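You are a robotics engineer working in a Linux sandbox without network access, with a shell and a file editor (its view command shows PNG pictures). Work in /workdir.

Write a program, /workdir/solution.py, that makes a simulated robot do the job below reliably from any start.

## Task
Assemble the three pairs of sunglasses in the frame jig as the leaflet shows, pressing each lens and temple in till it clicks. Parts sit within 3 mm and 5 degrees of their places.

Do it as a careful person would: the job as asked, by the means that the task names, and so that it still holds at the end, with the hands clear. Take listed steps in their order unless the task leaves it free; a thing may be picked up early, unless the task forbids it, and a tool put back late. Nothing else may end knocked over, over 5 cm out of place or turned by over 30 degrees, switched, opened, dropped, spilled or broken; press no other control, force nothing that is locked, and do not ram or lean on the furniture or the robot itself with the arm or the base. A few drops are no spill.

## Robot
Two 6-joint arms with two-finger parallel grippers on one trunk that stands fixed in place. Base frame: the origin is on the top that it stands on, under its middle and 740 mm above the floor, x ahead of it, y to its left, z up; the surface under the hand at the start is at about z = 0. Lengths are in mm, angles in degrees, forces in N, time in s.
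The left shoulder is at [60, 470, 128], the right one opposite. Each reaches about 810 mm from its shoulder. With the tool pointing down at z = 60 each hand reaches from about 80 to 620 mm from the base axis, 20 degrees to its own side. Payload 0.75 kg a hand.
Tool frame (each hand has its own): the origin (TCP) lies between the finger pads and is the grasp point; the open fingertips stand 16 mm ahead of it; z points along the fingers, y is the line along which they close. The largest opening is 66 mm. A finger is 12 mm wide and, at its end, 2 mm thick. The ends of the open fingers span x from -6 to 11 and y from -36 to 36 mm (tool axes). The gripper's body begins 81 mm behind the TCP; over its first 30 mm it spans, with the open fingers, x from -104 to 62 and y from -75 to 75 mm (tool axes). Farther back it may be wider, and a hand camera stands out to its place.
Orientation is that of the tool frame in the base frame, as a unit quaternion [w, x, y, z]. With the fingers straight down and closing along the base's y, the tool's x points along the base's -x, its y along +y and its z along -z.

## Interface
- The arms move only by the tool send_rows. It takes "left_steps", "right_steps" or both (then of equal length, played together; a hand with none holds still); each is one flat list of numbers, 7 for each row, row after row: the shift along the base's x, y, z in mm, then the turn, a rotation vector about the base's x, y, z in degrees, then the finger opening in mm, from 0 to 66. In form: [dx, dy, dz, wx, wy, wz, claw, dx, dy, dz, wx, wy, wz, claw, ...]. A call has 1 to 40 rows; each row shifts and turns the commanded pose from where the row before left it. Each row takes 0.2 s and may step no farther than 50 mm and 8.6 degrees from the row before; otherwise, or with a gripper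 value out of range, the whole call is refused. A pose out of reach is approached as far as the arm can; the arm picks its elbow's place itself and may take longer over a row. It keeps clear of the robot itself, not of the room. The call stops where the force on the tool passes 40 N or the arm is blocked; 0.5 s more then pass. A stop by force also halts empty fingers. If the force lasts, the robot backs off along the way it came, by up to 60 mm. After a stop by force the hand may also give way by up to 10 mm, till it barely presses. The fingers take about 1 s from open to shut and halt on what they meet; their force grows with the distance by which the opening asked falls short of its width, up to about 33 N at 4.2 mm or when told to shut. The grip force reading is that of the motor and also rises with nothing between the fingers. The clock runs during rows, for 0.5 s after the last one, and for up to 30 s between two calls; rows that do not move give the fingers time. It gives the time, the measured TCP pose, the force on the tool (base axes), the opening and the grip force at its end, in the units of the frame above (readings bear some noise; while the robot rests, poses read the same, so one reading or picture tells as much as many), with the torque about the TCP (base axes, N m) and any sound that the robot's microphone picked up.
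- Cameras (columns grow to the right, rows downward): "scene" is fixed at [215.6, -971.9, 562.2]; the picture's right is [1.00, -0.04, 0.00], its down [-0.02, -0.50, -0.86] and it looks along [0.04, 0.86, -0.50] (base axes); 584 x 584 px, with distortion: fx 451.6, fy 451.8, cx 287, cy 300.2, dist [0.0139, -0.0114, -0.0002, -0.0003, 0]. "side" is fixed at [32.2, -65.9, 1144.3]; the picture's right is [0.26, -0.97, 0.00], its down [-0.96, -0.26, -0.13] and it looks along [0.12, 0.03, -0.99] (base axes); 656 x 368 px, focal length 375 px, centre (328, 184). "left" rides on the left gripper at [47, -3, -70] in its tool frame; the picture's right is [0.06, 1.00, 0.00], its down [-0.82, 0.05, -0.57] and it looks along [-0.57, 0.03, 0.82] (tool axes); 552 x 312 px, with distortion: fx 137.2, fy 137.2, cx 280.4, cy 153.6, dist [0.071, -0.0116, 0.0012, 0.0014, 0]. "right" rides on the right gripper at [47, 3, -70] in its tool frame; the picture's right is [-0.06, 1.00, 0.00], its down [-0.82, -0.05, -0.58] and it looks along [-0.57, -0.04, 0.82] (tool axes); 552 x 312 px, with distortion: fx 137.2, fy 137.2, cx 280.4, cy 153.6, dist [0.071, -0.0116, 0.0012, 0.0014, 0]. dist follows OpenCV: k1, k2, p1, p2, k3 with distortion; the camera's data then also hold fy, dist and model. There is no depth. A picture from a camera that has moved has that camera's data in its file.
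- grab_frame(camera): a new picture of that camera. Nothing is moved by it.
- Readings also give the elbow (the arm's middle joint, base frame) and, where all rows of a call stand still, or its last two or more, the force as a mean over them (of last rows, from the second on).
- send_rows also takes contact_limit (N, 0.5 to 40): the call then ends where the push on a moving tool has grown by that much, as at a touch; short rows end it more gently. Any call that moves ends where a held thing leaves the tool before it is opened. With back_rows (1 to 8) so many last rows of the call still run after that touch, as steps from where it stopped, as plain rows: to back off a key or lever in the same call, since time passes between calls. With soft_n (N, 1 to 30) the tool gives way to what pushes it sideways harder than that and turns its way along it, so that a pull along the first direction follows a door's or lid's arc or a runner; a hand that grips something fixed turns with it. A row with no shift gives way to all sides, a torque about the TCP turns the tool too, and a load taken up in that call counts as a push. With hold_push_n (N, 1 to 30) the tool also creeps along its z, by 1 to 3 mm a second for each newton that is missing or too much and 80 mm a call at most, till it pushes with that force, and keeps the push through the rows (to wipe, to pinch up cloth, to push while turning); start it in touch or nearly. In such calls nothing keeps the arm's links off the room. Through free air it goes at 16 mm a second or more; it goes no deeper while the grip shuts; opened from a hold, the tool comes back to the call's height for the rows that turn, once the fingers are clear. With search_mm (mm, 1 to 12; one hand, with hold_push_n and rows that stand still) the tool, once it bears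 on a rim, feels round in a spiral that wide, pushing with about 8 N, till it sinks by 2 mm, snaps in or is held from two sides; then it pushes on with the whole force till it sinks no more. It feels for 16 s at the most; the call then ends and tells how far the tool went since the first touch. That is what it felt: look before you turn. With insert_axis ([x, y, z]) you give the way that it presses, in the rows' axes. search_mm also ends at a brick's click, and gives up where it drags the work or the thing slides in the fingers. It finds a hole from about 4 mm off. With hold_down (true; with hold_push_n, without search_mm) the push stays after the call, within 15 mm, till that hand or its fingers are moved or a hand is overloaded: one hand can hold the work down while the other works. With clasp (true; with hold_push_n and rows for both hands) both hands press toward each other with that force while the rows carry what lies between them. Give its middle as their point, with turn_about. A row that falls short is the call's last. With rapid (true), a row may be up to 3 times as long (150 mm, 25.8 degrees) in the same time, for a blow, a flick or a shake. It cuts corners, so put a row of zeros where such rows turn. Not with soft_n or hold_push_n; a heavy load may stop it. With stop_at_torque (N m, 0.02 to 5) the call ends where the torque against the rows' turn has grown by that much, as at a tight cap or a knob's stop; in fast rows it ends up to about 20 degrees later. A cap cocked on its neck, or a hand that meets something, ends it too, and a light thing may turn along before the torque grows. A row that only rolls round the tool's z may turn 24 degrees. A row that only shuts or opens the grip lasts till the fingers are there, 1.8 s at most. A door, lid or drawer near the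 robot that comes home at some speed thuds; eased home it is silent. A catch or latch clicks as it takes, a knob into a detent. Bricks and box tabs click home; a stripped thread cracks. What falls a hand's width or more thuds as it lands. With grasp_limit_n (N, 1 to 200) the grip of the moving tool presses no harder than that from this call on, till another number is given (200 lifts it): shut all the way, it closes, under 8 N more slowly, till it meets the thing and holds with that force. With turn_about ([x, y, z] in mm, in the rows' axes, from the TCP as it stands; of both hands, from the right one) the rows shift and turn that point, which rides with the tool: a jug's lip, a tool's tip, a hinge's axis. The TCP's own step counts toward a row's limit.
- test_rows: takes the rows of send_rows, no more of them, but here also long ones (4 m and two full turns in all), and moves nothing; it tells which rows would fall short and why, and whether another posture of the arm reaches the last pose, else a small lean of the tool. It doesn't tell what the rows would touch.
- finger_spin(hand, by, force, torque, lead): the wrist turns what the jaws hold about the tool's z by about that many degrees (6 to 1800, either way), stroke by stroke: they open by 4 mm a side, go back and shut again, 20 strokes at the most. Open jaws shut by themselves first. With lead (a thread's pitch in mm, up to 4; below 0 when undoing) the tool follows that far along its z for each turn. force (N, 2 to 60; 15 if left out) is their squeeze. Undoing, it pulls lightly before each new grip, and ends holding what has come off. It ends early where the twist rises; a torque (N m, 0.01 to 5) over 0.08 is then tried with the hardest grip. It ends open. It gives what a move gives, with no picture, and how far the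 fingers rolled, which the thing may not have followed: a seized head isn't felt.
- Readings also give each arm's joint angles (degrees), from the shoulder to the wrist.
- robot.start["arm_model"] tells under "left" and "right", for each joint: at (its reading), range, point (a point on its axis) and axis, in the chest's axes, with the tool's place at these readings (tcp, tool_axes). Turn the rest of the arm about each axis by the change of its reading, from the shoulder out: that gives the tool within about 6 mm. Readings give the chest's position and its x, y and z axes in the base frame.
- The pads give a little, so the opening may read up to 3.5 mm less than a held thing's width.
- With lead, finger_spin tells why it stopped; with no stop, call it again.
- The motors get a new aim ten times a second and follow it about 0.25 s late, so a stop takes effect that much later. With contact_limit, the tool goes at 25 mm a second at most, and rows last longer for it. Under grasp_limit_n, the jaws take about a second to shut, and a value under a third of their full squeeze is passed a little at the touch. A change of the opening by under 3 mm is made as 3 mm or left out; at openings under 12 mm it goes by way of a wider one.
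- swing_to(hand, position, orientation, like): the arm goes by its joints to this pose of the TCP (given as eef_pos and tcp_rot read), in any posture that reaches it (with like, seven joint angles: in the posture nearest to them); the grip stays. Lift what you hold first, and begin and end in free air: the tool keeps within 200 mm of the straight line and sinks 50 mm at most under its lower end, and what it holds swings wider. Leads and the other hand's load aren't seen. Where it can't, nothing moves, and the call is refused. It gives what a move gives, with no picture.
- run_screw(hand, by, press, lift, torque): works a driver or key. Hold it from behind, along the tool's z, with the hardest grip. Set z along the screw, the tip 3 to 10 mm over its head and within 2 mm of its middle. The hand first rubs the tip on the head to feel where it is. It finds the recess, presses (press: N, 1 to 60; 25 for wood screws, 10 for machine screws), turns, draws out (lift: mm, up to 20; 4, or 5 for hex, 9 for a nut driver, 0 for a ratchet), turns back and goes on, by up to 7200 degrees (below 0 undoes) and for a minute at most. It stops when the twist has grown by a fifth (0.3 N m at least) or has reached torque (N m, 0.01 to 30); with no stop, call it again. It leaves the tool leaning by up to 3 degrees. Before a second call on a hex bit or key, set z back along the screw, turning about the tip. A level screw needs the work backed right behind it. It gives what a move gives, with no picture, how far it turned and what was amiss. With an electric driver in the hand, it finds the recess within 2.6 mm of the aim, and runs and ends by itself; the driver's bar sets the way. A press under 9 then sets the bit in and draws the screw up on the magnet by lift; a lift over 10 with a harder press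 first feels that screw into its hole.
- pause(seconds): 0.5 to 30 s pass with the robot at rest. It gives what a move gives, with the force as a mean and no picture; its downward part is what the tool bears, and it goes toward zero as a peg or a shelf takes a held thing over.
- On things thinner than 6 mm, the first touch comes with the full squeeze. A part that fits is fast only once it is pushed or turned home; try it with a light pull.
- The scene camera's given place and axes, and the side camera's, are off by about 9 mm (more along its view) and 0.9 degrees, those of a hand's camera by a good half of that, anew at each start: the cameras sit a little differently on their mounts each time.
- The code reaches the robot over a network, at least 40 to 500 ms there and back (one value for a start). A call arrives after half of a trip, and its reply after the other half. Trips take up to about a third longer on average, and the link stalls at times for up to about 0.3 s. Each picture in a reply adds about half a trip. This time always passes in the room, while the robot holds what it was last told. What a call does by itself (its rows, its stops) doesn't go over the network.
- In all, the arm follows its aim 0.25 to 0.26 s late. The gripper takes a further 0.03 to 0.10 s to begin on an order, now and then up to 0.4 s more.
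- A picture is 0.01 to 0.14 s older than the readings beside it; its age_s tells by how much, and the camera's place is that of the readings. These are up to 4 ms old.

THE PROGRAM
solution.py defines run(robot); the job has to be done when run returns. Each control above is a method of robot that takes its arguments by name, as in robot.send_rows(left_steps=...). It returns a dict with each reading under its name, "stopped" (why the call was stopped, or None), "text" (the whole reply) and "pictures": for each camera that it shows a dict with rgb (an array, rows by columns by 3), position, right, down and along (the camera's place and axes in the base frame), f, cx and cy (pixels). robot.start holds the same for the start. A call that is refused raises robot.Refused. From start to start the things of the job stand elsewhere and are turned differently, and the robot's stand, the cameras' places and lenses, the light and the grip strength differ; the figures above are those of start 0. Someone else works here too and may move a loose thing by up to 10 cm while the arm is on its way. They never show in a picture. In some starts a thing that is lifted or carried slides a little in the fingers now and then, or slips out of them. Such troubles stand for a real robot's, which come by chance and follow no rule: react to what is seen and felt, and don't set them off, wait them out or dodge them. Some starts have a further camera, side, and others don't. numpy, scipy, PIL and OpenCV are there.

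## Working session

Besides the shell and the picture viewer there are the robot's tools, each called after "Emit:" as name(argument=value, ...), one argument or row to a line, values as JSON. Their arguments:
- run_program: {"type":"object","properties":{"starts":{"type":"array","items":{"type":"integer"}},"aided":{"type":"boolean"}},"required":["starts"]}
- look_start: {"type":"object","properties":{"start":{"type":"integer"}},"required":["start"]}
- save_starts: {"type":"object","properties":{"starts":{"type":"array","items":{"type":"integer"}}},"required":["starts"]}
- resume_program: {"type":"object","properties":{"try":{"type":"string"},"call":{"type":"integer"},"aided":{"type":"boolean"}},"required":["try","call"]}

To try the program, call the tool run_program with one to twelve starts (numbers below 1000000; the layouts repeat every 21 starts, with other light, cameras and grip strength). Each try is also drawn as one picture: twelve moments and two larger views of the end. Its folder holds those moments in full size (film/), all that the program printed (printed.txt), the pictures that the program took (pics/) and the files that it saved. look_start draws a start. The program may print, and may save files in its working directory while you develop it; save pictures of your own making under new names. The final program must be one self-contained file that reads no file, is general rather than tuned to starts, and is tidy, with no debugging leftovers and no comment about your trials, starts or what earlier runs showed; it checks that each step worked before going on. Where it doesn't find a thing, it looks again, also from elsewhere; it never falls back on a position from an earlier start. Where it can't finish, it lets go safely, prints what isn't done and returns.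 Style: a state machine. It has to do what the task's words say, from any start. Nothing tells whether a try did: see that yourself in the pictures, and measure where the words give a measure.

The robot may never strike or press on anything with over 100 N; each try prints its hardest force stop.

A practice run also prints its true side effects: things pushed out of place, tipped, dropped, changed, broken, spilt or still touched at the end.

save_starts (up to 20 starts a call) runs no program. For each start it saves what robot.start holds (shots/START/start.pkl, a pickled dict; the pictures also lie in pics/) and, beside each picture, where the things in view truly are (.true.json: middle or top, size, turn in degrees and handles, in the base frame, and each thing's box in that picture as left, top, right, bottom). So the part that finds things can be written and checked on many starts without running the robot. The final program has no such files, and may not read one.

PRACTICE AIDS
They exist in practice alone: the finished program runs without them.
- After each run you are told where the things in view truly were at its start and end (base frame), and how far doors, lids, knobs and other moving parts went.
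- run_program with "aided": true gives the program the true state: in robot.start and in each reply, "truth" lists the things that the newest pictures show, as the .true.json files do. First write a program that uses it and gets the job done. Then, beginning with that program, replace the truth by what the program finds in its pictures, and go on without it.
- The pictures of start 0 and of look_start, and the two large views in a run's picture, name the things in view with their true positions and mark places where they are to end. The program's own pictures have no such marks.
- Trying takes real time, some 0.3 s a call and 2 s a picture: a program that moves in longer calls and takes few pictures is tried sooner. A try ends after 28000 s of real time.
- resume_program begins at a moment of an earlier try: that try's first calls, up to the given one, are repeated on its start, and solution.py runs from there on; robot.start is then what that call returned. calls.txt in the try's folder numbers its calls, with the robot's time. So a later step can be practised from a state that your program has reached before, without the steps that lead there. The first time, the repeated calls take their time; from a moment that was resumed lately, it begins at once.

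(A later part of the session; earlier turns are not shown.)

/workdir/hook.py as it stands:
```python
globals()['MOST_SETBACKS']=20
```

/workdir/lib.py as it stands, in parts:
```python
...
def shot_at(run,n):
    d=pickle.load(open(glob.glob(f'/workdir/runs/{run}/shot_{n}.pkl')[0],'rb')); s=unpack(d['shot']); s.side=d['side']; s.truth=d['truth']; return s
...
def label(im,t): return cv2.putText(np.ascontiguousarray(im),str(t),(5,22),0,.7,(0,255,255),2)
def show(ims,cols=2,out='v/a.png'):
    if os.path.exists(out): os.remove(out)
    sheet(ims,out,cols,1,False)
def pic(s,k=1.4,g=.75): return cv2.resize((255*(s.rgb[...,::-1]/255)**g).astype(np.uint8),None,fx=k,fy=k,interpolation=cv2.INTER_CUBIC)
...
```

```bash
cd /workdir && cat src/b_models* && cat t84.py && cat rng.sh sb.sh && cat hook_inj.py
```

```text
# ---------------------------------------------------------------- shapes of the things

def oval(harmonics, angles):
    """Points of a closed curve given by the Fourier terms of its radius."""
    radius = harmonics[0] + sum(c * np.cos(k * angles) + s * np.sin(k * angles)
                                for k, (c, s) in enumerate(harmonics[1:], 1))
    return np.c_[radius * np.cos(angles), radius * np.sin(angles)]


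def level(points, height):
    return np.c_[points, np.full(len(points), height)]


def prism(profile, ys):
    """Corners of an (x, z) profile drawn out along y."""
    return np.array([(x, y, z) for y in ys for x, z in profile], float)


def tube(sections):
    """Convex pieces between a row of cross-sections."""
    return [np.r_[a, b] for a, b in zip(sections, sections[1:])]


def mirrored(pieces, side):
    return [piece * [1, side, 1] for piece in pieces]


def skin(xs, ys, zs, spacing):
    """Points on the faces of a box."""
    points = box(*[np.linspace(a, b, int(np.ceil((b - a) / spacing)) + 1) for a, b in (xs, ys, zs)])
    return points[((points == points.min(0)) | (points == points.max(0))).any(1)]


# The jig's frame: origin at mat level under the middle station, x towards the fronts' top edge.
JIG_TOP, EYE_CENTRE = 12.0, 34.5
STATIONS = {"red": 80.0, "brown": 0.0, "black": -80.0}
LENS_COLOURS = {"red": "grey", "brown": "orange", "black": "green"}
PRINTED_EYE = (27.67, (0, 0.72), (-2.32, -0.37), (-1.57, 0.01), (-0.89, 0.01), (0.47, -0.12), (0.28, 0.08), (0.1, 0))
JIG_PLATE = box((-125.3, 122.7), (-97, 97), (0, JIG_TOP))
SEATS = [box((station - 1, station + 23), (65 * side, 78 * side), (JIG_TOP, 20))
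         for station in STATIONS.values() for side in (1, -1)]

POST_TOP, POSTS = 23.3, box((-76, 0, 76), (-37, 37), [0])
TRAY = [box((-105, 105), (-68, 68), (0, 6))] + [box((-10, 10), (-10, 10), (6, POST_TOP)) + post for post in POSTS]
REST = [box((-115, 115), (-80, 80), (0, 6.5))] + [box((-108, 108), (y - 3.5, y + 3.5), (6, 18)) for y in (-58, -11, 11, 58)]
HOLDER = [box((-100, 100), (-40, 40), (0, 34))]
LEAFLET, LEAFLET_LEAN = [box((0, 8), (-210, 210), (0, 290)), box((0, 60), (-130, 130), (0, 290))], 22.0
TRUNK = [box((-80, 62), (-62, 62), (0, 40)), box((-80, 35), (-35, 35), (0, 700))]
PEDESTAL = [box((-200, 102), (-102, 102), (0, 14)), box((-60, 60), (-60, 60), (0, 170))]
NEIGHBOURS = [box((-250, 900), (-900, -605), (0, 250)), box((-150, 900), (470, 900), (0, 170)), box((430, 900), (-900, 900), (0, 900))]


def printed_lines():
    angles = np.linspace(0, 2 * np.pi, 44, endpoint=False)
    ring, ahead = oval(PRINTED_EYE, angles), oval(PRINTED_EYE, angles + 0.01)
    points, tangents = [], []
    for station, side in itertools.product(STATIONS.values(), (-1, 1)):
        points.append(level((ring + [station, EYE_CENTRE]) * [1, side], JIG_TOP))
        tangents.append(level(unit(ahead - ring) * [1, side], 0))
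    return np.concatenate(points), np.concatenate(tangents)


# A front lies on its face, its left eye at +y. A lens has the axes of its front.
EYE = (20.08, (-0.6, 0.71), (-2.73, -0.43), (-1.29, -0.03), (-0.74, 0.12), (0.55, -0.14), (0.44, 0.08), (0.14, 0))
AROUND = np.linspace(0, 2 * np.pi, 29)
RIM_TOP, SOCKET_MOUTH = 5.7, np.array([10.9, 66.4, 11.8])
LENS_SEAT, LENS_THICKNESS, LENS_WIDTH = 2.0, 2.5, 34.2


def eye_ring(outward):
    """The edge of the left eye's opening, moved outward by some millimetres."""
    normals = unit(oval(EYE, AROUND + 0.01) - oval(EYE, AROUND - 0.01))[:, ::-1] * [1, -1]
    return oval(EYE, AROUND) + normals * np.reshape(outward, (-1, 1))


def front_pieces():
    wall = 6.46 + 0.98 * np.cos(AROUND) + 0.28 * np.cos(2 * AROUND) - 0.19 * np.cos(3 * AROUND)
    profile = [(0, 0.7), (0.9, 0), (wall - 1, 0), (wall, 3.1), (wall, 4.8),
               (wall - 0.85, RIM_TOP), (1.8, RIM_TOP), (0, 2.4)]
    rim = np.stack([level(eye_ring(outward) + [0, EYE_CENTRE], z) for outward, z in profile], 1)
    bridge = [prism([(x + 3 * np.cos(a), 3 + 3.6 * np.sin(a)) for a in np.radians(np.arange(0, 360, 45))], [y])
              for x, y in ((11.2, 0), (10.9, 4), (9.5, 9.5))]
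    hinge = [box((5.6, 16.2), (62.5, 70.3), (0, SOCKET_MOUTH[2])), box((5.6, 16.2), (60, 62.5), (0, 6.5))]
    nose_pad = np.array([(-4.9, 8.9, 10.5), (-9.1, 12.2, 8.3), (-0.5, 6.9, 7.3), (-9, 9.8, 7.5), (0, 9.5, 5), (-15, 14, 5)])
    half = tube(rim) + tube(bridge) + hinge + [nose_pad]
    return half + mirrored(half, -1)


def front_spine():
    half = np.r_[level(eye_ring(3.3)[1:] + [0, EYE_CENTRE], 3), [(11, 2.5, 3), (11, 66.5, 3), (11, 66.5, 8)]]
    return np.r_[half, half * [1, -1, 1]]


def lens_pieces(side):
    ring = eye_ring(0.6)
    return mirrored([np.r_[level(ring, 0), level(ring, LENS_THICKNESS)]], side)


def lens_spine(side):
    return level(np.r_[eye_ring(-3)[1:], 0.65 * eye_ring(0)[1::2]] * [1, side], 1.2)


# A temple stands on its plug, its hook towards -x. Knots of the right one: x, y, z, half width, half thickness.
TEMPLE = np.array([(0, 0, 11.2, 4.1, 1.8), (0, 0.15, 34.2, 3.75, 1.7), (0, 0.6, 54.2, 3.3, 1.65), (0, 1.3, 71.2, 2.9, 1.6),
                   (0, 2.15, 84.2, 2.6, 1.55), (-0.6, 2.95, 93.2, 2.45, 1.5), (-2.55, 3.8, 101.2, 2.4, 1.55),
                   (-5.95, 4.8, 109.2, 2.4, 1.6), (-11.05, 6, 117.2, 2.7, 1.65), (-17.55, 7.25, 125.2, 3.1, 1.7),
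                   (-24.65, 8.8, 133.2, 3.6, 1.8), (-34.4, 11.05, 144, 3.55, 1.6)])
PLUG_LENGTH, TEMPLE_THICKNESS = 6.0, 3.5


def temple_pieces(side):
    across = unit(np.gradient(TEMPLE[:, :3] * [1, 0, 1], axis=0))[:, ::-1] * [1, 0, -1]
    octagon = [(1, 0.7), (0.78, 1), (-0.78, 1), (-1, 0.7), (-1, -0.7), (-0.78, -1), (0.78, -1), (1, -0.7)]
    arm = np.stack([TEMPLE[:, :3] + u * across * TEMPLE[:, 3:4] + v * TEMPLE[:, 4:] * [0, 1, 0] for u, v in octagon], 1)
    metal = [box((-2.8, 2.8), (-1.3, 1.3), (0, PLUG_LENGTH)), box((-4.3, 4.3), (-2.3, 2.3), (PLUG_LENGTH, TEMPLE[0, 2]))]
    return mirrored(metal + tube(arm), -side)


def temple_spine(side):
    heights = np.arange(1.5, 144, 3.5)
    return np.stack([np.interp(heights, np.r_[0, TEMPLE[:, 2]], np.r_[0, TEMPLE[:, k]]) for k in range(3)], 1) * [1, -side, 1]


# The hand, in the tool's frame.
FINGERTIP, SHUT_OVERLAP, PAD_MIDDLE = 16.9, 2.1, 3.6
FINGER = [
    np.r_[box((-1.44, 8.58), (-0.13, 1.82), [FINGERTIP]),
          [(-31.2, 8.29, -65.8), (13.2, 8.29, -65.8), (18.7, 23.92, -33.7), (-15.4, 23.92, -29.8), (14.6, 23.92, -65.8)]],
    prism([(17.7, -58.7), (21.2, -58.0), (23.9, -56.4), (25.4, -54.8), (26.5, -52.9), (27.1, -50.8),
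           (27.4, -48.3), (26.9, -45.5), (25.4, -42.5), (16.6, -33.2)], (12, 26.51)),
    box((-0.4, 19.6), (12, 26.51), (-71.8, -54.8)),
]
FINGER_SKIN = np.r_[
    np.concatenate([skin((-1.5 - 0.36 * back, 8.6 + 0.2 * back), (0.1 * back, 1.8 + 0.47 * back),
                         (FINGERTIP - back,) * 2, 3.5 + 0.2 * back) for back in (0, 3, 7, 12, 18, 26, 35, 45)]),
    skin((-31, 28), (8, 27), (-70, -38), 16), skin((-26, 26), (0, 42), (-84, -68), 18)]
HAND_BOXES = [((-30, 30), (-75, 75), (-111, -81)), ((30, 62), (-14, 14), (-96, -64)),
              ((-106, -52), (-23, 23), (-145, -95)), ((-52, -30), (-18, 18), (-145, -111)),
              ((-30, 30), (-30, 30), (-222, -111))]
HAND_SKIN = np.concatenate([skin(*limits, 16) for limits in HAND_BOXES])
FOREARM_SKIN = skin((40, FOREARM), (-32, 32), (-25, 25), 26)


def fingers(opening):
    half = (opening if opening > 0.3 else -SHUT_OVERLAP) / 2
    return [(piece + [0, half, 0]) * [1, side, 1] for side in (1, -1) for piece in FINGER]


def finger_skin(opening):
    half = FINGER_SKIN + [0, opening / 2, 0]
    return np.r_[half, half * [1, -1, 1]]
from lib import *
import re,sys
names={'red':'grey','brown':'orange','black':'green'}
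rows=[]
for d in sorted(glob.glob('runs/047_*')+glob.glob('runs/05[2-9]_*')):
    run=d.split('/')[1]; ids=shot_ids(run); row=None; c=None
    for l in open(d+'/dev.txt'):
        m=re.search(r"for the (\w+) pair's (left|right) lens.* (left|right) cost.* (\[[-\d. ]+\]) (\[[-\d. ]+\])",l)
        if m: c,sd,arm=m.groups()[:3]; hands=[]; zt=np.array(m.group(5)[1:-1].split(),float)
        V=lambda k=-1:np.array(re.findall(r'\[([-\d. ]+)\]',l)[k].split(),float)
        if '   in hand' in l and c: hands.append((float(l.split()[4]),float(l.split()[5]),V()))
        if '   front' in l and c: fr=(float(l.split()[3]),V())
        if '   laid' in l: row=dict(run=run,c=c,sd=sd,arm=arm,zt=zt,laid=V(),tips=float(l.split()[-1]),hands=hands[:2],front=fr,n=int(l[1:l.index(']')]))
        m=re.match(r'\[(\d+)\] PRESS',l)
        if m and row:
            s=shot_at(run,min(i for i in ids if i>int(m.group(1)))); T={t['name']:t for t in s.truth}
            L=T.get(f'{names[c]} {sd}-hand lens'); F=T.get(f'{c} sunglass front'); row['shot']=s.n
            if L and F: row['off']=np.subtract(L['centre'],F['centre'])-[-.6,34.6*(1 if sd=='left' else -1),0]; row['yaw']=L['yaw']-F['yaw']; row['tilt']=L['tilt']
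        if row and ('   F ' in l and 'True' in l): row['F']=int(l.split()[2]); rows.append(row); row=None
        if row and ('SETBACK' in l or 'TAKE_OUT' in l): row['F']=0; rows.append(row); row=None
rows=[r for r in rows if 'off' in r]
pickle.dump(rows,open('v/lensrows.pkl','wb'))
from collections import defaultdict
G=defaultdict(list)
for r in rows: G[r['sd'],r['arm'],round(r['zt'][1],1)].append(r)
for k,v in sorted(G.items()): print(k,len(v),'off',np.mean([r['off'] for r in v],0),np.std([r['off'] for r in v],0),'tilt %.1f'%np.mean([r['tilt'] for r in v]),'laid',np.mean([r['laid'][:3] for r in v],0),'fail',sum(r['F']==0 for r in v))
for r in rows:
    if r['F']==0 or norm(r['off'][:2])>2.2: print(r['run'][:3],r['run'][9:],r['shot'],r['c'],r['sd'],r['zt'][1],'laid',r['laid'][:3].round(1),r['tips'],'off',r['off'].round(1),r['yaw'],r['tilt'],'F',r['F'],[(a,b,*v[:3].round(1).tolist()) for a,b,v in r['hands']])
rng () 
{ 
    awk -F'[][]' -v a=$2 -v b=$3 '$2>=a && $2<=b' runs/$1/dev.txt | grep -vE "\] (CHOOSE|PLAN) " | cut -c1-${4:-200}
}
ov () 
{ 
    grep -E "   for |inspect|instead|known|spotted|INJECT|SEARCH|SETBACK|DONE" runs/$1/dev.txt | awk -F'[][]' -v a=$2 -v b=$3 '$2>=a && $2<=b' | sed 's/ cost.*//; s/ \[[0-9, ]*\] / /; s/  */ /g' | cut -c1-120
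}
#!/bin/bash
for d in runs/$1_start*; do echo == $d $(tail -1 $d/printed.txt | cut -c1-60) attempts $(grep -c "   over" $d/dev.txt); grep -E "SETBACK|stopped|Traceback|left the tool" $d/dev.txt | sed "s/\[' .*//" | cut -c1-130 | uniq -c -f1 | sed 's/^ *//' ; done
globals()['MOST_SETBACKS']=16
def _inject(job=job):
    k=int(os.getcwd().split('start')[-1]); plan=PLAN.get(k)
    if not plan: return
    plain=Arm.travel; seen={}; rnd=np.random.default_rng(k)
    def travel(self,waypoints):
        p=self.load
        if p is not None and job.move is not None and job.move.purpose=='assemble':
            lst=seen.setdefault(p.kind,[])
            if p not in lst:
                lst.append(p)
                if (p.kind,len(lst)) in plan:
                    path=[self.q,*waypoints]; u=rnd.uniform(0.15,1)*(len(path)-1); i=int(u)
                    plain(self,list(waypoints[:i])+[path[i]+(path[i+1]-path[i])*(u-i)])
                    print('INJECT drop',self.load,(self.pose@inverse(self.grip))[:3,3])
                    self.set_claw(self.opening+10,3); self.set_claw(0,4); raise Setback('injected drop')
        plain(self,waypoints)
    Arm.travel=travel
_inject()
```

```bash
cd /workdir && python t84.py 2>&1 | cut -c1-260 | tail -40; cat lib.py | head -80
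```

```text
('left', 'left', np.float64(-0.6)) 2 off [ 0.1 -0.1 -1. ] [0.5 0.5 0. ] tilt 0.0 laid [ 0.15 -0.36  2.1 ] fail 0
('left', 'left', np.float64(-0.2)) 1 off [-0.4  0.4 -1. ] [0. 0. 0.] tilt 0.0 laid [ 0.19 -0.5   1.43] fail 0
('left', 'left', np.float64(-0.0)) 4 off [-0.9  0.4 -0.5] [0.87 0.   0.87] tilt 1.5 laid [-0.07  0.19  1.71] fail 0
('left', 'right', np.float64(0.0)) 6 off [-0.4 -0.1 -1. ] [0.  0.5 0. ] tilt 0.0 laid [0.18 0.15 1.46] fail 0
('left', 'right', np.float64(0.2)) 27 off [-0.25  0.14 -0.85] [0.97 0.84 0.45] tilt 0.9 laid [0.14 0.2  2.65] fail 1
('left', 'right', np.float64(0.4)) 30 off [-0.37 -0.03 -0.93] [0.31 1.38 0.25] tilt 0.6 laid [0.08 0.15 2.29] fail 2
('left', 'right', np.float64(0.6)) 23 off [-0.31 -0.3  -0.83] [0.41 3.34 0.64] tilt 0.4 laid [0.11 0.13 2.35] fail 2
('right', 'left', np.float64(-0.4)) 1 off [-0.4 -0.4 -1. ] [0. 0. 0.] tilt 0.0 laid [-0.11 -0.14  1.87] fail 0
('right', 'right', np.float64(-0.0)) 64 off [-0.46 -0.21 -0.95] [0.3  0.5  0.28] tilt 0.2 laid [0.09 0.1  2.76] fail 0
('right', 'right', np.float64(0.4)) 23 off [-0.27 -0.1  -1.  ] [0.34 0.46 0.  ] tilt 0.0 laid [0.12 0.27 1.2 ] fail 0
047 66 474 black left 0.21 laid [-0.1  0.2  3.4] 0.78 off [3.6 3.4 0. ] -22.0 14 F 0 [(0.9, 0.86, 0.4, -0.5, 0.4), (0.78, 0.3, 1.6, 0.3, -1.5)]
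047 82 296 red left 0.56 laid [ 0.2 -0.4  1.2] 1.01 off [  0.6 -15.6   2. ] 27.0 0 F 0 [(0.89, 0.88, 0.6, 0.1, 0.2), (0.93, 0.92, -0.0, -0.0, -0.0)]
052 84 571 black right 0.0 laid [-0.2 -0.6  5.1] 0.82 off [-1.4 -2.4  0. ] -2.0 7 F 12 [(0.92, 0.8, 1.3, -0.6, -2.4), (1.0, 0.98, -0.4, 0.1, 0.6)]
052 86 316 brown left 0.41 laid [0.2 0.4 1.9] 0.66 off [-1.4 -5.6  0. ] -7.0 8 F 0 [(1.0, 0.94, -1.2, -0.3, 0.9), (1.0, 0.97, -0.3, -0.2, 0.8)]
052 91 512 black left 0.21 laid [-0.1  0.5  4. ] 1.22 off [-2.4 -1.6  1. ] 8.0 6 F 12 [(0.92, 0.81, 0.4, -0.4, -1.8), (0.84, 0.81, -0.4, 0.2, 0.6)]
053 87 355 brown left 0.41 laid [-0.5  0.4  1.7] 1.17 off [-0.4  4.4  0. ] -8.0 9 F 0 [(1.0, 0.99, 0.1, -0.3, 0.8), (0.9, 0.86, -0.0, -0.1, 0.4)]
053 95 365 red left 0.56 laid [-0.2  0.6  3. ] 1.22 off [-1.4  3.4  0. ] 3.0 10 F 0 [(0.97, 0.97, -1.2, -0.3, 0.5), (0.96, 0.98, -0.1, 0.0, -0.2)]
053 95 799 brown right -0.0 laid [-0.2 -0.4  5.9] 0.9 off [-2.4 -0.4  1. ] -3.0 6 F 12 [(0.93, 0.92, -0.1, 0.1, -0.5), (1.0, 1.0, -0.1, 0.2, -0.6)]
053 95 1001 red left 0.0 laid [-0.2  0.6  0.5] 0.64 off [-2.4  0.4  1. ] 4.0 6 F 12 [(1.0, 0.99, -0.0, -0.1, 0.4), (0.86, 0.76, -0.7, -0.5, 1.7)]
import os,glob,pickle,time
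os.environ.setdefault('OMP_NUM_THREADS','1'); os.environ.setdefault('OPENBLAS_NUM_THREADS','1')
_here=os.environ.get('SRC','/workdir/src')
for _f in sorted(glob.glob(_here+'/*.py')): exec(compile(open(_f).read(),_f,'exec'))
np.set_printoptions(precision=2,suppress=True,linewidth=200)
cv2.setNumThreads(1)
def load(run): return pickle.load(open(glob.glob(f'/workdir/runs/{run}/log.pkl')[0],'rb'))
def draw(shot,items,s=3,crop=None,gamma=0.8):
    """items: (pieces,pose) or points"""
    im=cv2.resize((255*(shot.rgb[...,::-1]/255)**gamma).astype(np.uint8),None,fx=s,fy=s,interpolation=cv2.INTER_CUBIC)
    C=[(0,255,255),(255,0,255),(255,255,0),(0,128,255),(255,255,255)]; allp=[]
    for k,it in enumerate(items):
        P=silhouette(shot,it[0],it[1],2.0)[0] if isinstance(it,tuple) else np.reshape(it,(-1,3))
        uv=(shot.pixels(P)+0.5)*s-0.5; allp.append(uv)
        for u in uv:
            if np.abs(u).max()<1e4: cv2.circle(im,(int(u[0]*16),int(u[1]*16)),12,C[k%5],-1,cv2.LINE_AA,4)
    if crop:
        c=np.median(allp[0],0) if crop[0]<0 else None; w,h=abs(crop[0])*s,crop[1]*s
        if c is None: c=(allp[0].min(0)+allp[0].max(0))/2
        im=cv2.getRectSubPix(im,(int(w),int(h)),(float(np.round(c[0])),float(np.round(c[1]))))
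    return im
from util import sheet,plot
def unpack(d):
    s=Shot.__new__(Shot); s.surface=None; s.__dict__.update(d); s.rgb=s.rgb.astype(np.float32); return s
def shots(run):
    out=[]
    for e in load(run):
        if e['kind']=='shot': s=unpack(e['shot']); s.side=e['side']; s.truth=e['truth']; s.n=e['n']; out.append(s)
    return out
def ortho(shot,T,xs,ys,res=.15,gamma=.8,grid=10):
    """view of plane z=0 of frame T; x to the right, y up"""
    X,Y=np.meshgrid(np.arange(*xs,res),np.arange(ys[1],ys[0],-res)); P=carry(T,np.dstack([X,Y,0*X]))
    im=cv2.remap(shot.rgb,shot.pixels(P).astype(np.float32),None,cv2.INTER_CUBIC)
    im=np.ascontiguousarray((255*(np.clip(im[...,::-1],0,255)/255)**gamma).astype(np.uint8))
    if grid:
        for x in np.arange(np.ceil(xs[0]/grid)*grid,xs[1],grid):
            for y in np.arange(np.ceil(ys[0]/grid)*grid,ys[1],grid):
                cv2.circle(im,(int((x-xs[0])/res),int((ys[1]-y)/res)),3 if x==0 or y==0 else 1,(0,255,255),-1)
    return im
def mounts(run): e=load(run)[-1]; return dict(left=e['mounts'][0],right=e['mounts'][1]),e['T']
class Spy: pass
exec(open('/workdir/p_plain.py').read())
import traceback
def snap(run,k=-1):
    f=sorted(glob.glob(f'/workdir/runs/{run}/snap_*.pkl'),key=lambda f:int(f.split('_')[-1][:-4]))[k]
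    return from_plain(pickle.load(open(f,'rb'))['obj'],None)

def shot_at(run,n):
    d=pickle.load(open(glob.glob(f'/workdir/runs/{run}/shot_{n}.pkl')[0],'rb')); s=unpack(d['shot']); s.side=d['side']; s.truth=d['truth']; return s
def shot_ids(run): return sorted(int(f.split('_')[-1][:-4]) for f in glob.glob(f'/workdir/runs/{run}/shot_*.pkl'))
def label(im,t): return cv2.putText(np.ascontiguousarray(im),str(t),(5,22),0,.7,(0,255,255),2)
def show(ims,cols=2,out='v/a.png'):
    if os.path.exists(out): os.remove(out)
    sheet(ims,out,cols,1,False)
def pic(s,k=1.4,g=.75): return cv2.resize((255*(s.rgb[...,::-1]/255)**g).astype(np.uint8),None,fx=k,fy=k,interpolation=cv2.INTER_CUBIC)
def snap_at(run,n):
    fs=sorted(int(f.split('_')[-1][:-4]) for f in glob.glob(f'/workdir/runs/{run}/snap_*.pkl')); job=snap(run,max(i for i,k in enumerate(fs) if k<=n))
    for p in job.room.parts: p.set_side(p.side)
    return job
```

```bash
cd /workdir && cat src/c_vision*
```

```text
# ---------------------------------------------------------------- pictures

def whole(image):
    """Mask of all of a picture but its border."""
    return np.pad(np.ones((image.shape[0] - 4, image.shape[1] - 4), np.uint8), 2)


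class Shot:
    """A picture with its lens and the camera's pose.

    free marks the pixels that may be used; surface holds the height of the fixture that a pixel shows.
    """

    def __init__(self, picture):
        self.rgb = np.asarray(picture["rgb"], np.float32)
        self.focal = np.array([picture["f"], picture.get("fy", picture["f"])])
        self.centre = np.array([picture["cx"], picture["cy"]])
        self.distortion = np.array(picture.get("dist", np.zeros(5)), float)
        u, _, v = np.linalg.svd(np.array([picture[k] for k in ("right", "down", "along")]).T)
        self.pose = frame(u @ v, picture["position"])
        self.free, self.surface = whole(self.rgb), None

    def flat(self, points):
        """Points on the ideal picture plane at distance 1."""
        local = (points - self.pose[:3, 3]) @ self.pose[:3, :3]
        return local[..., :2] / np.maximum(local[..., 2:], 1.0)

    def bend(self, flat):
        k1, k2, p1, p2, k3 = self.distortion
        x, y = np.clip(flat[..., 0], -30, 30), np.clip(flat[..., 1], -30, 30)
        r2 = np.minimum(x * x + y * y, 5.0)
        gain = 1 + r2 * (k1 + r2 * (k2 + r2 * k3))
        bent = np.stack([x * gain + 2 * p1 * x * y + p2 * (r2 + 2 * x * x),
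                         y * gain + 2 * p2 * x * y + p1 * (r2 + 2 * y * y)], -1)
        return bent * self.focal + self.centre

    def pixels(self, points):
        return self.bend(self.flat(points))

    def sample(self, pixels, image=None):
        """Values at a two-dimensional array of pixels."""
        image = self.rgb if image is None else image
        return cv2.remap(image, pixels.astype(np.float32), None, cv2.INTER_LINEAR)

    def sees(self, pixels, heights):
        """Whether things at some heights can be seen at pixels."""
        column = np.clip(np.rint(pixels[..., 0]), 0, self.free.shape[1] - 1).astype(int)
        row = np.clip(np.rint(pixels[..., 1]), 0, self.free.shape[0] - 1).astype(int)
        return (self.free[row, column] > 0) & (self.surface is None or self.surface[row, column] < heights + 6)

    def shows(self, points):
        return self.sees(self.pixels(points), points[..., 2])

    def cover(self, pieces, pose, margin=0):
        """Mask of the pixels that convex pieces cover."""
        mask = np.zeros_like(self.free)
        steps = np.linspace(0, 1, 4, endpoint=False)[:, None]
        for piece in pieces:
            corners = carry(pose, piece)
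            if ((corners - self.pose[:3, 3]) @ self.pose[:3, 2]).max() < 1:
                continue
            hull = cv2.convexHull(np.clip(self.flat(corners), -30, 30).astype(np.float32))[:, 0]
            rim = hull[:, None] + steps * (np.roll(hull, -1, 0) - hull)[:, None]
            cv2.fillPoly(mask, [np.rint(self.bend(rim.reshape(-1, 2))).astype(np.int32)], 1)
        return cv2.dilate(mask, np.ones((2 * margin + 1,) * 2, np.uint8))


def greenness(rgb):
    return rgb[..., 1] - 0.65 * rgb[..., 0] - 0.35 * rgb[..., 2]


def is_mat(rgb):
    return greenness(rgb) > 0.2 * rgb[..., 1] + 4


# ---------------------------------------------------------------- fitting models to pictures

def outline_edges(shot, pieces, corners, spacing):
    """Places on the outline of a union of convex pieces: two corners each and the first one's share."""
    flat = (np.clip(shot.flat(corners), -4, 4) * shot.focal).astype(np.float32)
    low = flat.min(0) - 3
    canvas = np.zeros(np.ceil(2 * (flat.max(0) + 3 - low))[::-1].astype(int), np.uint8)
    starts, ends, first = [], [], 0
    for piece in pieces:
        hull = first + cv2.convexHull(flat[first:first + len(piece)], returnPoints=False)[:, 0]
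        cv2.fillConvexPoly(canvas, np.rint(32 * (flat[hull] - low)).astype(np.int32), 1, shift=4)
        starts.append(hull)
        ends.append(np.roll(hull, -1))
        first += len(piece)
    starts, ends = np.concatenate(starts), np.concatenate(ends)
    marks = np.cumsum(norm(flat[ends] - flat[starts])) / spacing
    places = np.arange(0.5, marks[-1])
    edge = np.searchsorted(marks, places)
    share = ((marks[edge] - places) / np.diff(marks, prepend=0)[edge])[:, None]
    a, b = starts[edge], ends[edge]
    along = unit(flat[b] - flat[a])
    beside = share * flat[a] + (1 - share) * flat[b] + 1.3 * along[:, ::-1] * [1, -1]
    column, row = np.rint(2 * (beside - low)).astype(int).T
    keep = (canvas[row, column] == 0) & (np.abs(flat[np.c_[a, b]]).max((1, 2)) < 3.9 * shot.focal[0])
    return a[keep], b[keep], share[keep]


def silhouette(shot, pieces, pose, spacing=3.0):
    """Points on the outline of a union of convex pieces, with tangents that run clockwise."""
    corners = carry(pose, np.concatenate(pieces))
    a, b, share = outline_edges(shot, pieces, corners, spacing)
    return share * corners[a] + (1 - share) * corners[b], unit(corners[b] - corners[a])


def search_lines(shot, points, tangents, kind, reach):
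    """Candidate edges on short lines across an outline: their offsets (pixels) and strengths.

    Kinds: a "dark" or a faintly "tinted" thing on any ground, a "pale" thing on the mat, a thin printed "line".
    """
    pixels = shot.pixels(points)
    slopes = np.stack([shot.pixels(points + 0.1 * axis) - pixels for axis in np.eye(3)], -1) * 10
    along = unit(np.einsum("nij,nj->ni", slopes, tangents))
    across = along[:, ::-1] * [1, -1]
    keep = shot.sees(pixels + 2 * across, points[:, 2]) & shot.sees(pixels - 2 * across, points[:, 2])
    points, pixels, slopes, along, across = (a[keep] for a in (points, pixels, slopes, along, across))
    if len(points) == 0:
        return None
    offsets = np.arange(-reach - 3, reach + 3.1, 0.5)
    lines = pixels[:, None] + offsets[:, None] * across[:, None]
    colours = sum(shot.sample(lines + side * along[:, None]) for side in (-1, 0, 1)) / 3
    colours = cv2.GaussianBlur(colours, (7, 1), 1.0)
    light = colours[..., 1]
    if kind == "line":
        flanks = np.minimum(light[:, :-8], light[:, 8:])
        signal = (light[:, :-8] + light[:, 8:] - 2 * light[:, 4:-4]) / (flanks + 20) / 0.06
        signal = signal * (flanks > light[:, 4:-4]) * ~is_mat(colours[:, 4:-4])
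    else:
        green, on_mat = greenness(colours), is_mat(colours[:, 8:])
        signal = (green[:, 5:-3] - green[:, 3:-5]) / (0.12 * np.maximum(green[:, 8:], 0) + 1.5) * on_mat
        if kind == "tinted":
            signal = np.maximum(signal, (green[:, 7:-1] - green[:, 1:-7]) / (0.13 * np.maximum(green[:, 8:], 0) + 1.5) * on_mat)
        if kind != "pale":
            signal += (light[:, 5:-3] - light[:, 3:-5]) / (0.1 * light[:, 8:] + 3) * ~on_mat
    before, middle, after = signal[:, :-2], signal[:, 1:-1], signal[:, 2:]
    peak = (middle > before) & (middle >= after) & (middle > 0.4) & shot.sees(lines[:, 5:-5], points[:, 2:])
    fine = 0.25 * (after - before) / np.maximum(2 * middle - before - after, 1e-6)
    strength = np.where(peak, middle**2 / (middle**2 + 1), 0)
    return points, np.einsum("ni,nij->nj", across, slopes), offsets[5:-5] + peak * fine, strength


class Model:
    """A rigid thing: convex pieces with an outline of some kind, and printed lines."""

    def __init__(self, pieces, kind="dark", lines=None, spacing=3.0):
        self.pieces, self.kind, self.lines, self.spacing = pieces, kind, lines, spacing

    def observe(self, shot, pose, reach):
        """Groups of search lines, each with whether its outline may look swollen by blur."""
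        outline = silhouette(shot, self.pieces, pose, self.spacing)
        groups = [(search_lines(shot, *outline, self.kind, reach), 1.0)]
        if self.lines is not None:
            points, tangents = carry(pose, self.lines[0]), self.lines[1] @ pose[:3, :3].T
            groups.append((search_lines(shot, points, tangents, "line", reach), 0.0))
        return [(*group, swells) for group, swells in groups if group is not None]


class Fit:
    def __init__(self, pose, score=0.0, count=0, certainty=np.zeros((6, 6))):
        self.pose, self.score, self.count, self.certainty = pose, score, count, certainty


def fit(observe, pose, prior, widths=(4, 2, 1, 0.7), centre=None):
    """Pose at which a model's outline lies on the pictures' edges, drawn towards a prior.

    observe(pose, reach) gives the groups of search lines; widths (pixels) go from coarse to fine.
    The score is the share of the outline that found an edge.
    """
    centre = pose if centre is None else centre
    result = Fit(pose)
    for width in widths:
        groups = observe(pose, np.ceil(2.2 * width + 0.4))
        if sum(len(group[0]) for group in groups) < 8:
            return Fit(pose)
        points, slopes, offsets, strength = (np.concatenate([g[k] for g in groups]) for k in range(4))
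        swelling = np.concatenate([np.tile(g[4] * row, (len(g[0]), 1))
                                   for g, row in zip(groups, np.eye(len(groups)))])
        jacobian = np.c_[slopes, np.radians(np.cross(points - pose[:3, 3], slopes)), swelling]
        pull = np.eye(jacobian.shape[1]) * 30
        pull[:6, :6] = prior
        goal = np.r_[difference(centre, pose), np.zeros(len(groups))]
        step = np.zeros(len(goal))
        for _ in range(5):
            near = strength * np.exp(-0.5 * ((offsets - (jacobian @ step)[:, None]) / width) ** 2)
            total = near.sum(1)
            target = (near * offsets).sum(1) / (total + 1e-9)
            found = total / (total + 0.15)
            weighted = jacobian.T * (found / width**2)
            normal = weighted @ jacobian
            step = np.linalg.solve(normal + pull, weighted @ target + pull @ goal)
        pose = nudged(pose, step)
        result = Fit(pose, float(np.minimum(found / 0.8, 1).mean()), len(points), normal[:6, :6])
    return result


# ---------------------------------------------------------------- searching in views from above

class Chart:
    """A level grid of cells on which pictures are laid out as if seen from straight above."""

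    def __init__(self, xs, ys, cell):
        self.cell = cell
        self.grid = np.stack(np.meshgrid(np.arange(*xs, cell), np.arange(*ys, cell), indexing="ij"), -1)

    def points(self, height):
        return np.dstack([self.grid, np.full(self.grid.shape[:2], height)])

    def view(self, shot, height, image=None):
        """The picture's values at the cells, and which cells it shows."""
        pixels = shot.pixels(self.points(height))
        return shot.sample(pixels, image), shot.sees(pixels, height)

    def sweep(self, layers, stamps, yaws):
        """Best score and its yaw at each cell; each layer has a stamp of points and weights."""
        best, best_yaw = np.full(self.grid.shape[:2], -np.inf), np.zeros(self.grid.shape[:2])
        for yaw in yaws:
            total = 0
            for layer, (points, weights) in zip(layers, stamps):
                cells = np.rint(points @ rz(yaw)[:2, :2].T / self.cell).astype(int)
                reach = np.abs(cells).max(0)
                kernel = np.zeros(2 * reach + 1, np.float32)
                np.add.at(kernel, tuple((cells + reach).T), weights)
                total = total + cv2.filter2D(np.float32(layer), -1, kernel, borderType=cv2.BORDER_CONSTANT)
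            best, best_yaw = np.maximum(best, total), np.where(total > best, yaw, best_yaw)
        return best, best_yaw

    def peaks(self, score, yaw, count, apart):
        """The highest peaks, each as its score and a pose on the mat."""
        size = 2 * int(apart / self.cell) + 1
        rows, columns = np.nonzero(score >= cv2.dilate(score, np.ones((size, size), np.uint8)))
        order = np.argsort(-score[rows, columns])[:count]
        return [(score[r, c], shift(*self.grid[r, c]) @ rz(yaw[r, c])) for r, c in zip(rows[order], columns[order])]


def edge_stamp(corners, band):
    """Stamp of a rectangle: plus just inside its edges, minus just outside."""
    low, high = corners[:, :2].min(0), corners[:, :2].max(0)
    points = box(*[np.arange(a - band, b + band, 1.5) for a, b in zip(low, high)], [0])[:, :2]
    depth = np.minimum(points - low, high - points).min(1)
    rim = np.abs(depth) < band
    return points[rim], np.sign(depth[rim]) / rim.sum()


def paleness(rgb):
    """1 on the white and grey fixtures, -1 on the mat, 0 on the rest."""
    mat = is_mat(rgb)
    return np.where(mat, -1.0, (rgb.min(-1) > 100) * 1.0)


def find_fingers(shot, opening):
    """Coarse shift of the fingers from their nominal place before the camera, by the edges of their tips."""
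    points, tangents = silhouette(shot, fingers(opening), np.eye(4), 2.5)
    near_tip = (points[:, 2] > -12) | ((points[:, 0] < -2) & (points[:, 2] > -25))
    points, tangents = points[near_tip], tangents[near_tip]
    across = 1.3 * unit(np.cross(tangents, points - shot.pose[:3, 3]))
    light = np.log(cv2.GaussianBlur(shot.rgb[..., 1], None, 1.2) + 10)
    sideways = np.arange(-16, 16.1, 1.6)
    shifts = box(sideways, sideways, np.arange(-30, 30.1, 2.0)) @ shot.pose[:3, :3].T
    moved = points + shifts[:, None]
    contrast = shot.sample(shot.pixels(moved + across), light) - shot.sample(shot.pixels(moved - across), light)
    return shift(*shifts[np.clip(contrast, -0.4, 0.4).sum(1).argmax()])


def fit_fingers(shots, pose):
    """Pose of the fingers in pictures whose poses are given in the tool's frame."""
    def observe(pose, reach):
        groups = []
        for shot in shots:
            points, tangents = silhouette(shot, fingers(shot.opening), pose, 4.0)
            blade = points[:, 2] - pose[2, 3] > -53
            groups.append(search_lines(shot, points[blade], tangents[blade], "dark", reach))
        return [(*group, 1.0) for group in groups if group is not None]
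    return fit(observe, pose, information(5, 5, 5, 0.6, 0.6, 0.6), (5, 4, 3, 2, 1, 0.7, 0.7), np.eye(4))


def fit_jig(shot, guess):
    return fit(lambda pose, reach: JIG.observe(shot, pose, reach), guess,
               information(15, 15, 12, 3, 3, 4), (4, 3, 2, 1.5, 1, 0.7))


def find_jig(shot):
    """Fit of the jig anywhere in a picture."""
    chart = Chart((-280, 320), (-400, 400), 3.0)
    rgb, seen = chart.view(shot, JIG_TOP + 3)
    blue = (rgb[..., 2] - rgb[..., 0] > 0.35 * rgb[..., 2] + 5) & (rgb[..., 2] > 1.1 * rgb[..., 1])
    seats = np.concatenate([box(station + np.arange(-1, 24, 3), side * np.arange(66, 79, 3), [0])[:, :2]
                            for station in STATIONS.values() for side in (-1, 1)])
    score, yaw = chart.sweep([paleness(rgb) * seen, blue & seen],
                             [edge_stamp(JIG_PLATE, 12), (seats, 1.5 / len(seats))], np.arange(-24, 25, 2))
    fits = [fit_jig(shot, guess) for _, guess in chart.peaks(score, yaw, 2, 30)]
    return max(fits, key=lambda found: found.score * (found.count > 150))


JIG = Model([JIG_PLATE], "pale", printed_lines(), 6.0)
```

```bash
cd /workdir; cat > t85.py <<'E'
from lib import *
ims=[]
for run,n in [('053_start87',355),('053_start95',365),('052_start86',316),('047_start66',474),('047_start82',296),('053_start95',799)]:
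    s=shot_at(run,n); im=pic(s,3); h,w=im.shape[:2]
    ims.append(label(im[h//2-270:h//2+270,w//2-330:w//2+330],f'{run} {n}'))
show(ims,3)
E
python t85.py
```

```text
(no output)
```

View /workdir/v/a.png

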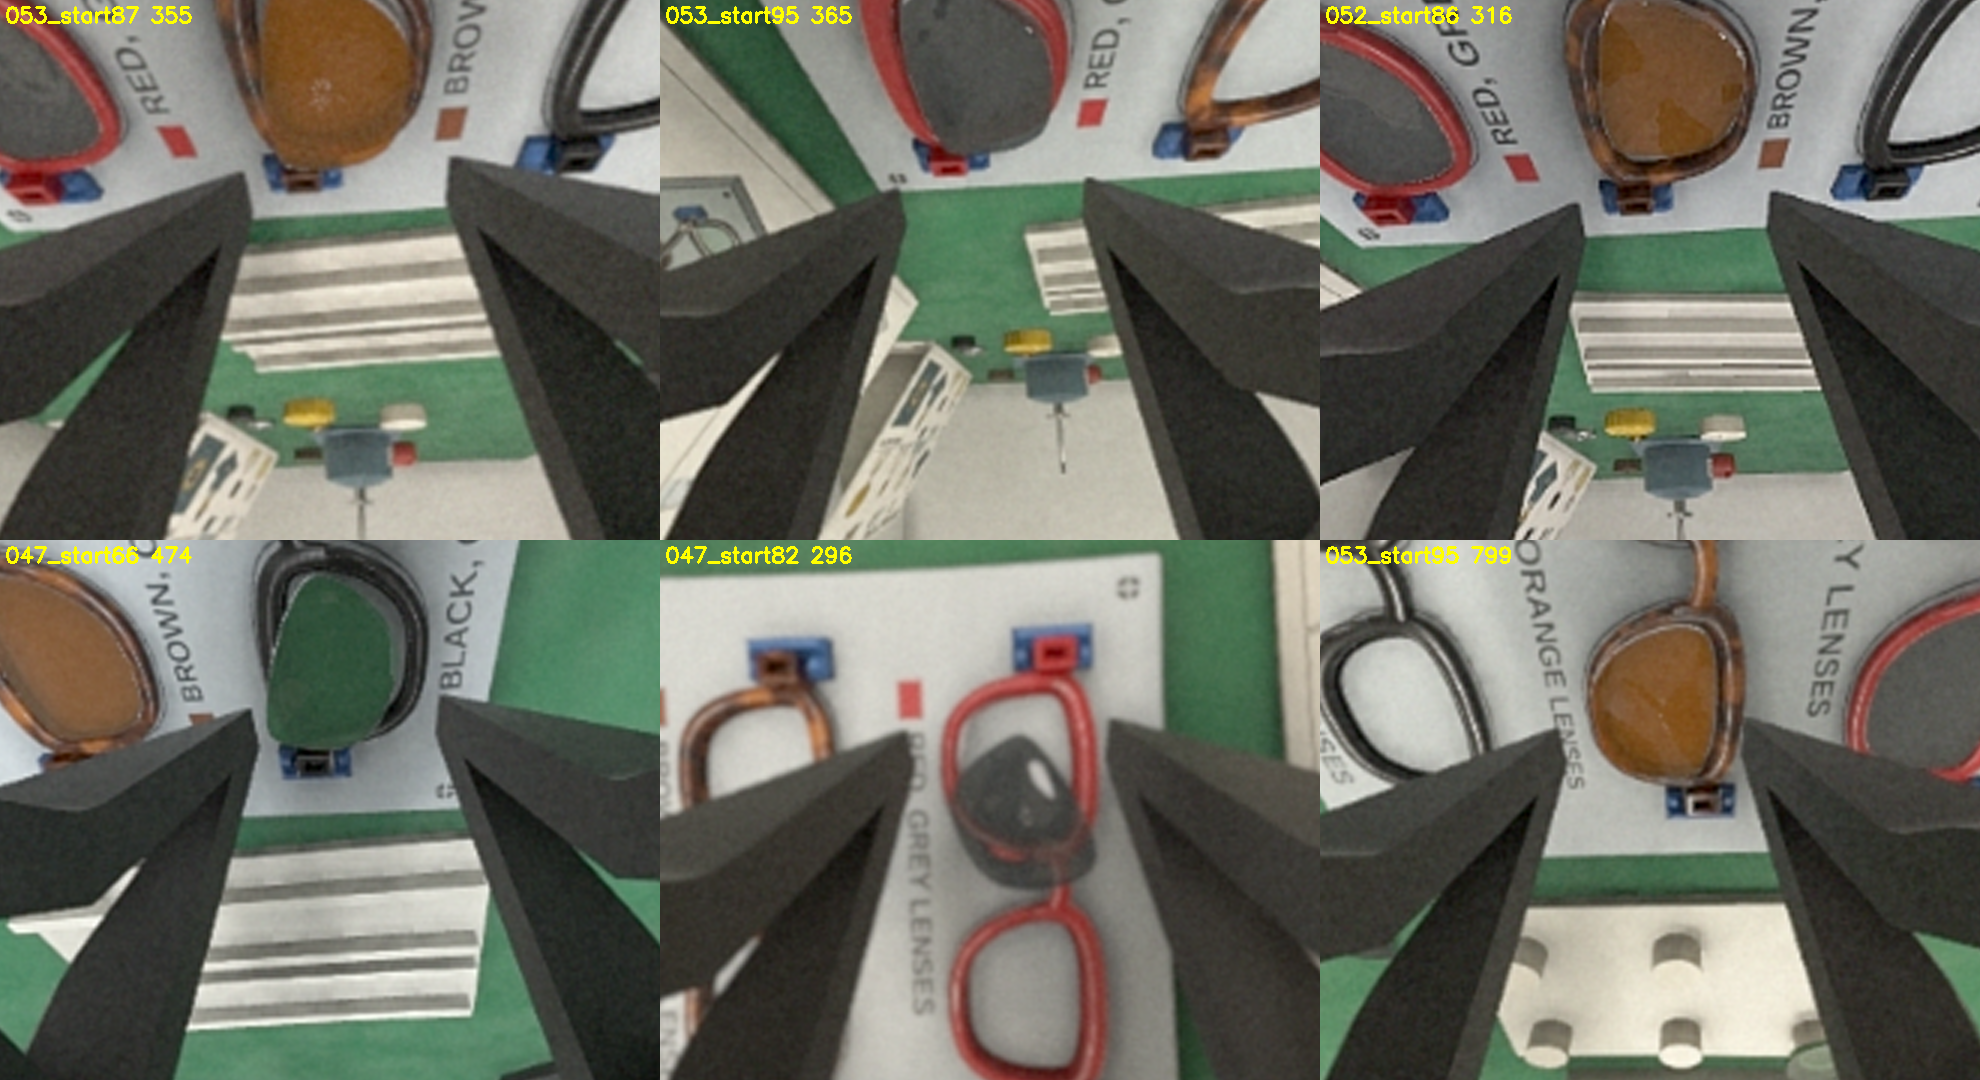

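```bash
cd /workdir && . ./rng.sh; rng 053_start87 350 400 170; grep -n "223\|stop" runs/053_start87/calls.txt | head -5 | cut -c1-300; tail -3 runs/053_start87/printed.txt | cut -c1-300
```

```text
[350]    sunk [ 0.47 -0.45 -2.21]
[350]    laid [-0.47  0.45  1.72  0.07  0.11  0.42] 1.17
[354] PRESS t 675.3 cpu 62.05
[357]    descend [-0.62 -0.67  0.36] [-0.22  0.07 -0.21] 1.68
[359]    F 4 [0.21 1.82 0.97] [5.6, 6.8, 13.8] False
[360]    >> t=686.6 stopped in row 3 (right hand): the force on the tool passed its limit at 40 N (the readings are from after the stop); the commanded pose is now the me
[365]    descend [ 2.19 -1.05  0.77] [-0.22  0.05 -0.42] 2.1
[367]    F 4 [0.15 0.44 0.26] [4.3, 5.5, 9.8] False
[368]    F 8 [-0.7  -0.42  0.15] [-1.9, -2.9, 11.9] False
[369]    F 12 [-0.8  -0.63  0.15] [9.1, 13.1, 17.4] False
[370]    F 16 [-0.95 -0.79  0.18] [5.1, 7.0, 18.5] False
[371]    F 20 [-0.95 -0.89  0.08] [11.6, 18.5, 23.7] False
[372]    >> t=703.5 stopped in row 3 (right hand): the force on the tool passed its limit at 40 N (the readings are from after the stop); the commanded pose is now the me
[375] TAKE_OUT t 706.4 cpu 62.23
[378]    descend [-0.17  0.16  0.91] [ 0.   -0.07 -0.25] 2.2
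[392]    sunk [-1.6  -2.29 -2.43]
[394]    >> t=731.4 heard: thud|stopped in row 1 (right hand): the force on the tool passed its limit at 223 N (the readings are from after the stop); the commanded pose 
[395]    shut 39.0
[397] SETBACK a lens does not click ['  File "solution.py", line 1805, in run', '    state = state()']
[397] RECOVER t 735.5 cpu 62.4
[399] INSPECT t 738.2 cpu 62.42
223:223 454.9 s send_rows
698:698 1223.5 s send_rows
699:699 1223.7 s grab_frame
1223:1223 2095.8 s send_rows
filled 15 setbacks 5 t 2228.8
```

```bash
cd /workdir && cat harness.py | head -90; cat p_run.py
```

```text
"""dev only: logging wrapper; exec'd after the sources"""
import pickle,time,os,builtins,traceback
np.set_printoptions(precision=2,suppress=True,linewidth=200)
cv2.setNumThreads(1)
LOG=[]; _dev=open('dev.txt','w',buffering=1); _spy=[None]
def print(*a,**k): builtins.print(f'[{_spy[0].n if _spy[0] else 0}]',*[round(float(x),2) if isinstance(x,float) else x for x in a],**k,file=_dev)
class Spy:
    def __init__(s,robot,n=0): s.r=robot; s.start=robot.start; s.Refused=robot.Refused; s.n=n; s.truth=robot.start.get('truth'); s.t=robot.start.get('t',0); _spy[0]=s
    def __getattr__(s,k):
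        f=getattr(s.r,k)
        def g(**kw):
            r=f(**kw); s.n+=1; s.t=r.get('t',s.t)
            if r.get('truth'): s.truth=r['truth']
            if k!='grab_frame': LOG.append(dict(kind=k,n=s.n,kw=kw,r={a:b for a,b in r.items() if a!='pictures'}))
            extra=[l for l in r.get('text','').split('\n') if l and not l.startswith(('t:','left_','right_','chest','stops so far','left joints','right joints'))]
            if k!='grab_frame' and (r.get('stopped') or extra): print(f'   >> t={s.t}','|'.join(extra)[:170])
            return r
        return g
_look=Arm.look
def pack(s):
    d=dict(s.__dict__); d['rgb']=d['rgb'].astype(np.uint8); return d
def look(self,*a,**k):
    shot=_look(self,*a,**k); shot.n=self.robot.n
    pickle.dump(dict(side=self.side,shot=pack(shot),truth=self.robot.truth),open(f'shot_{shot.n}.pkl','wb')); return shot
Arm.look=look
def dump():
    pickle.dump(LOG,open('log.pkl','wb')); print('cpu',time.process_time(),'t',_spy[0].t)
import glob
def snapshot(robot,obj):
    n=LOG[-1]['n'] if LOG else robot.n; a=obj.room.arms
    pickle.dump(dict(n=n,obj=to_plain(obj)),open(f'snap_{n}.pkl','wb'))
    builtins.print(n,robot.t,*a[0].reply['left_eef_pos'],*a[1].reply['right_eef_pos'],file=open('snaps.txt','a'))
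def find_snap(robot):
    k=os.getcwd().split('_')[-1]; best=None
    for f in sorted(glob.glob(f'/workdir/runs/*_{k}/snaps.txt')):
        for l in open(f):
            v=list(map(float,l.split())); d=abs(v[1]-robot.start['t'])/3+norm(np.array(v[2:])-(list(robot.start['left_eef_pos'])+list(robot.start['right_eef_pos'])))
            if best is None or d<=best[0]: best=d,f.replace('snaps.txt',f'snap_{int(v[0])}.pkl')
    return best
def run(robot):
  robot=Spy(robot)
  try:
    if robot.start.get('t',0)<1: job=Job(robot); state=job.prepare
    else:
        d,f=find_snap(robot)
        if os.path.exists('/workdir/snap.txt'): f=open('/workdir/snap.txt').read().strip()
        s=pickle.load(open(f,'rb')); robot.n=s['n']; job=from_plain(s['obj'],robot); print('resume',f,d); state=job.choose
        for p in job.room.parts: p.set_side(p.side)
        for (kind,c,side),p in job.filled.items():
            if kind=='lens': F=job.filled['front',c,0]; F.model=Model(F.model.pieces+[p.model.pieces[0]+[0,side*EYE_CENTRE,LENS_SEAT]])
        for a in job.room.arms: a.note(robot.start)
    if os.path.exists('/workdir/hook.py'): exec(open('/workdir/hook.py').read(),globals(),dict(job=job,robot=robot))
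    (globals().get('EXPERIMENT') or job.run)(state)
    builtins.print('filled',len(job.filled),'setbacks',len(job.setbacks),'t',robot.t)
  except Exception: print(traceback.format_exc()); builtins.print('CRASH')
  finally: dump()
```

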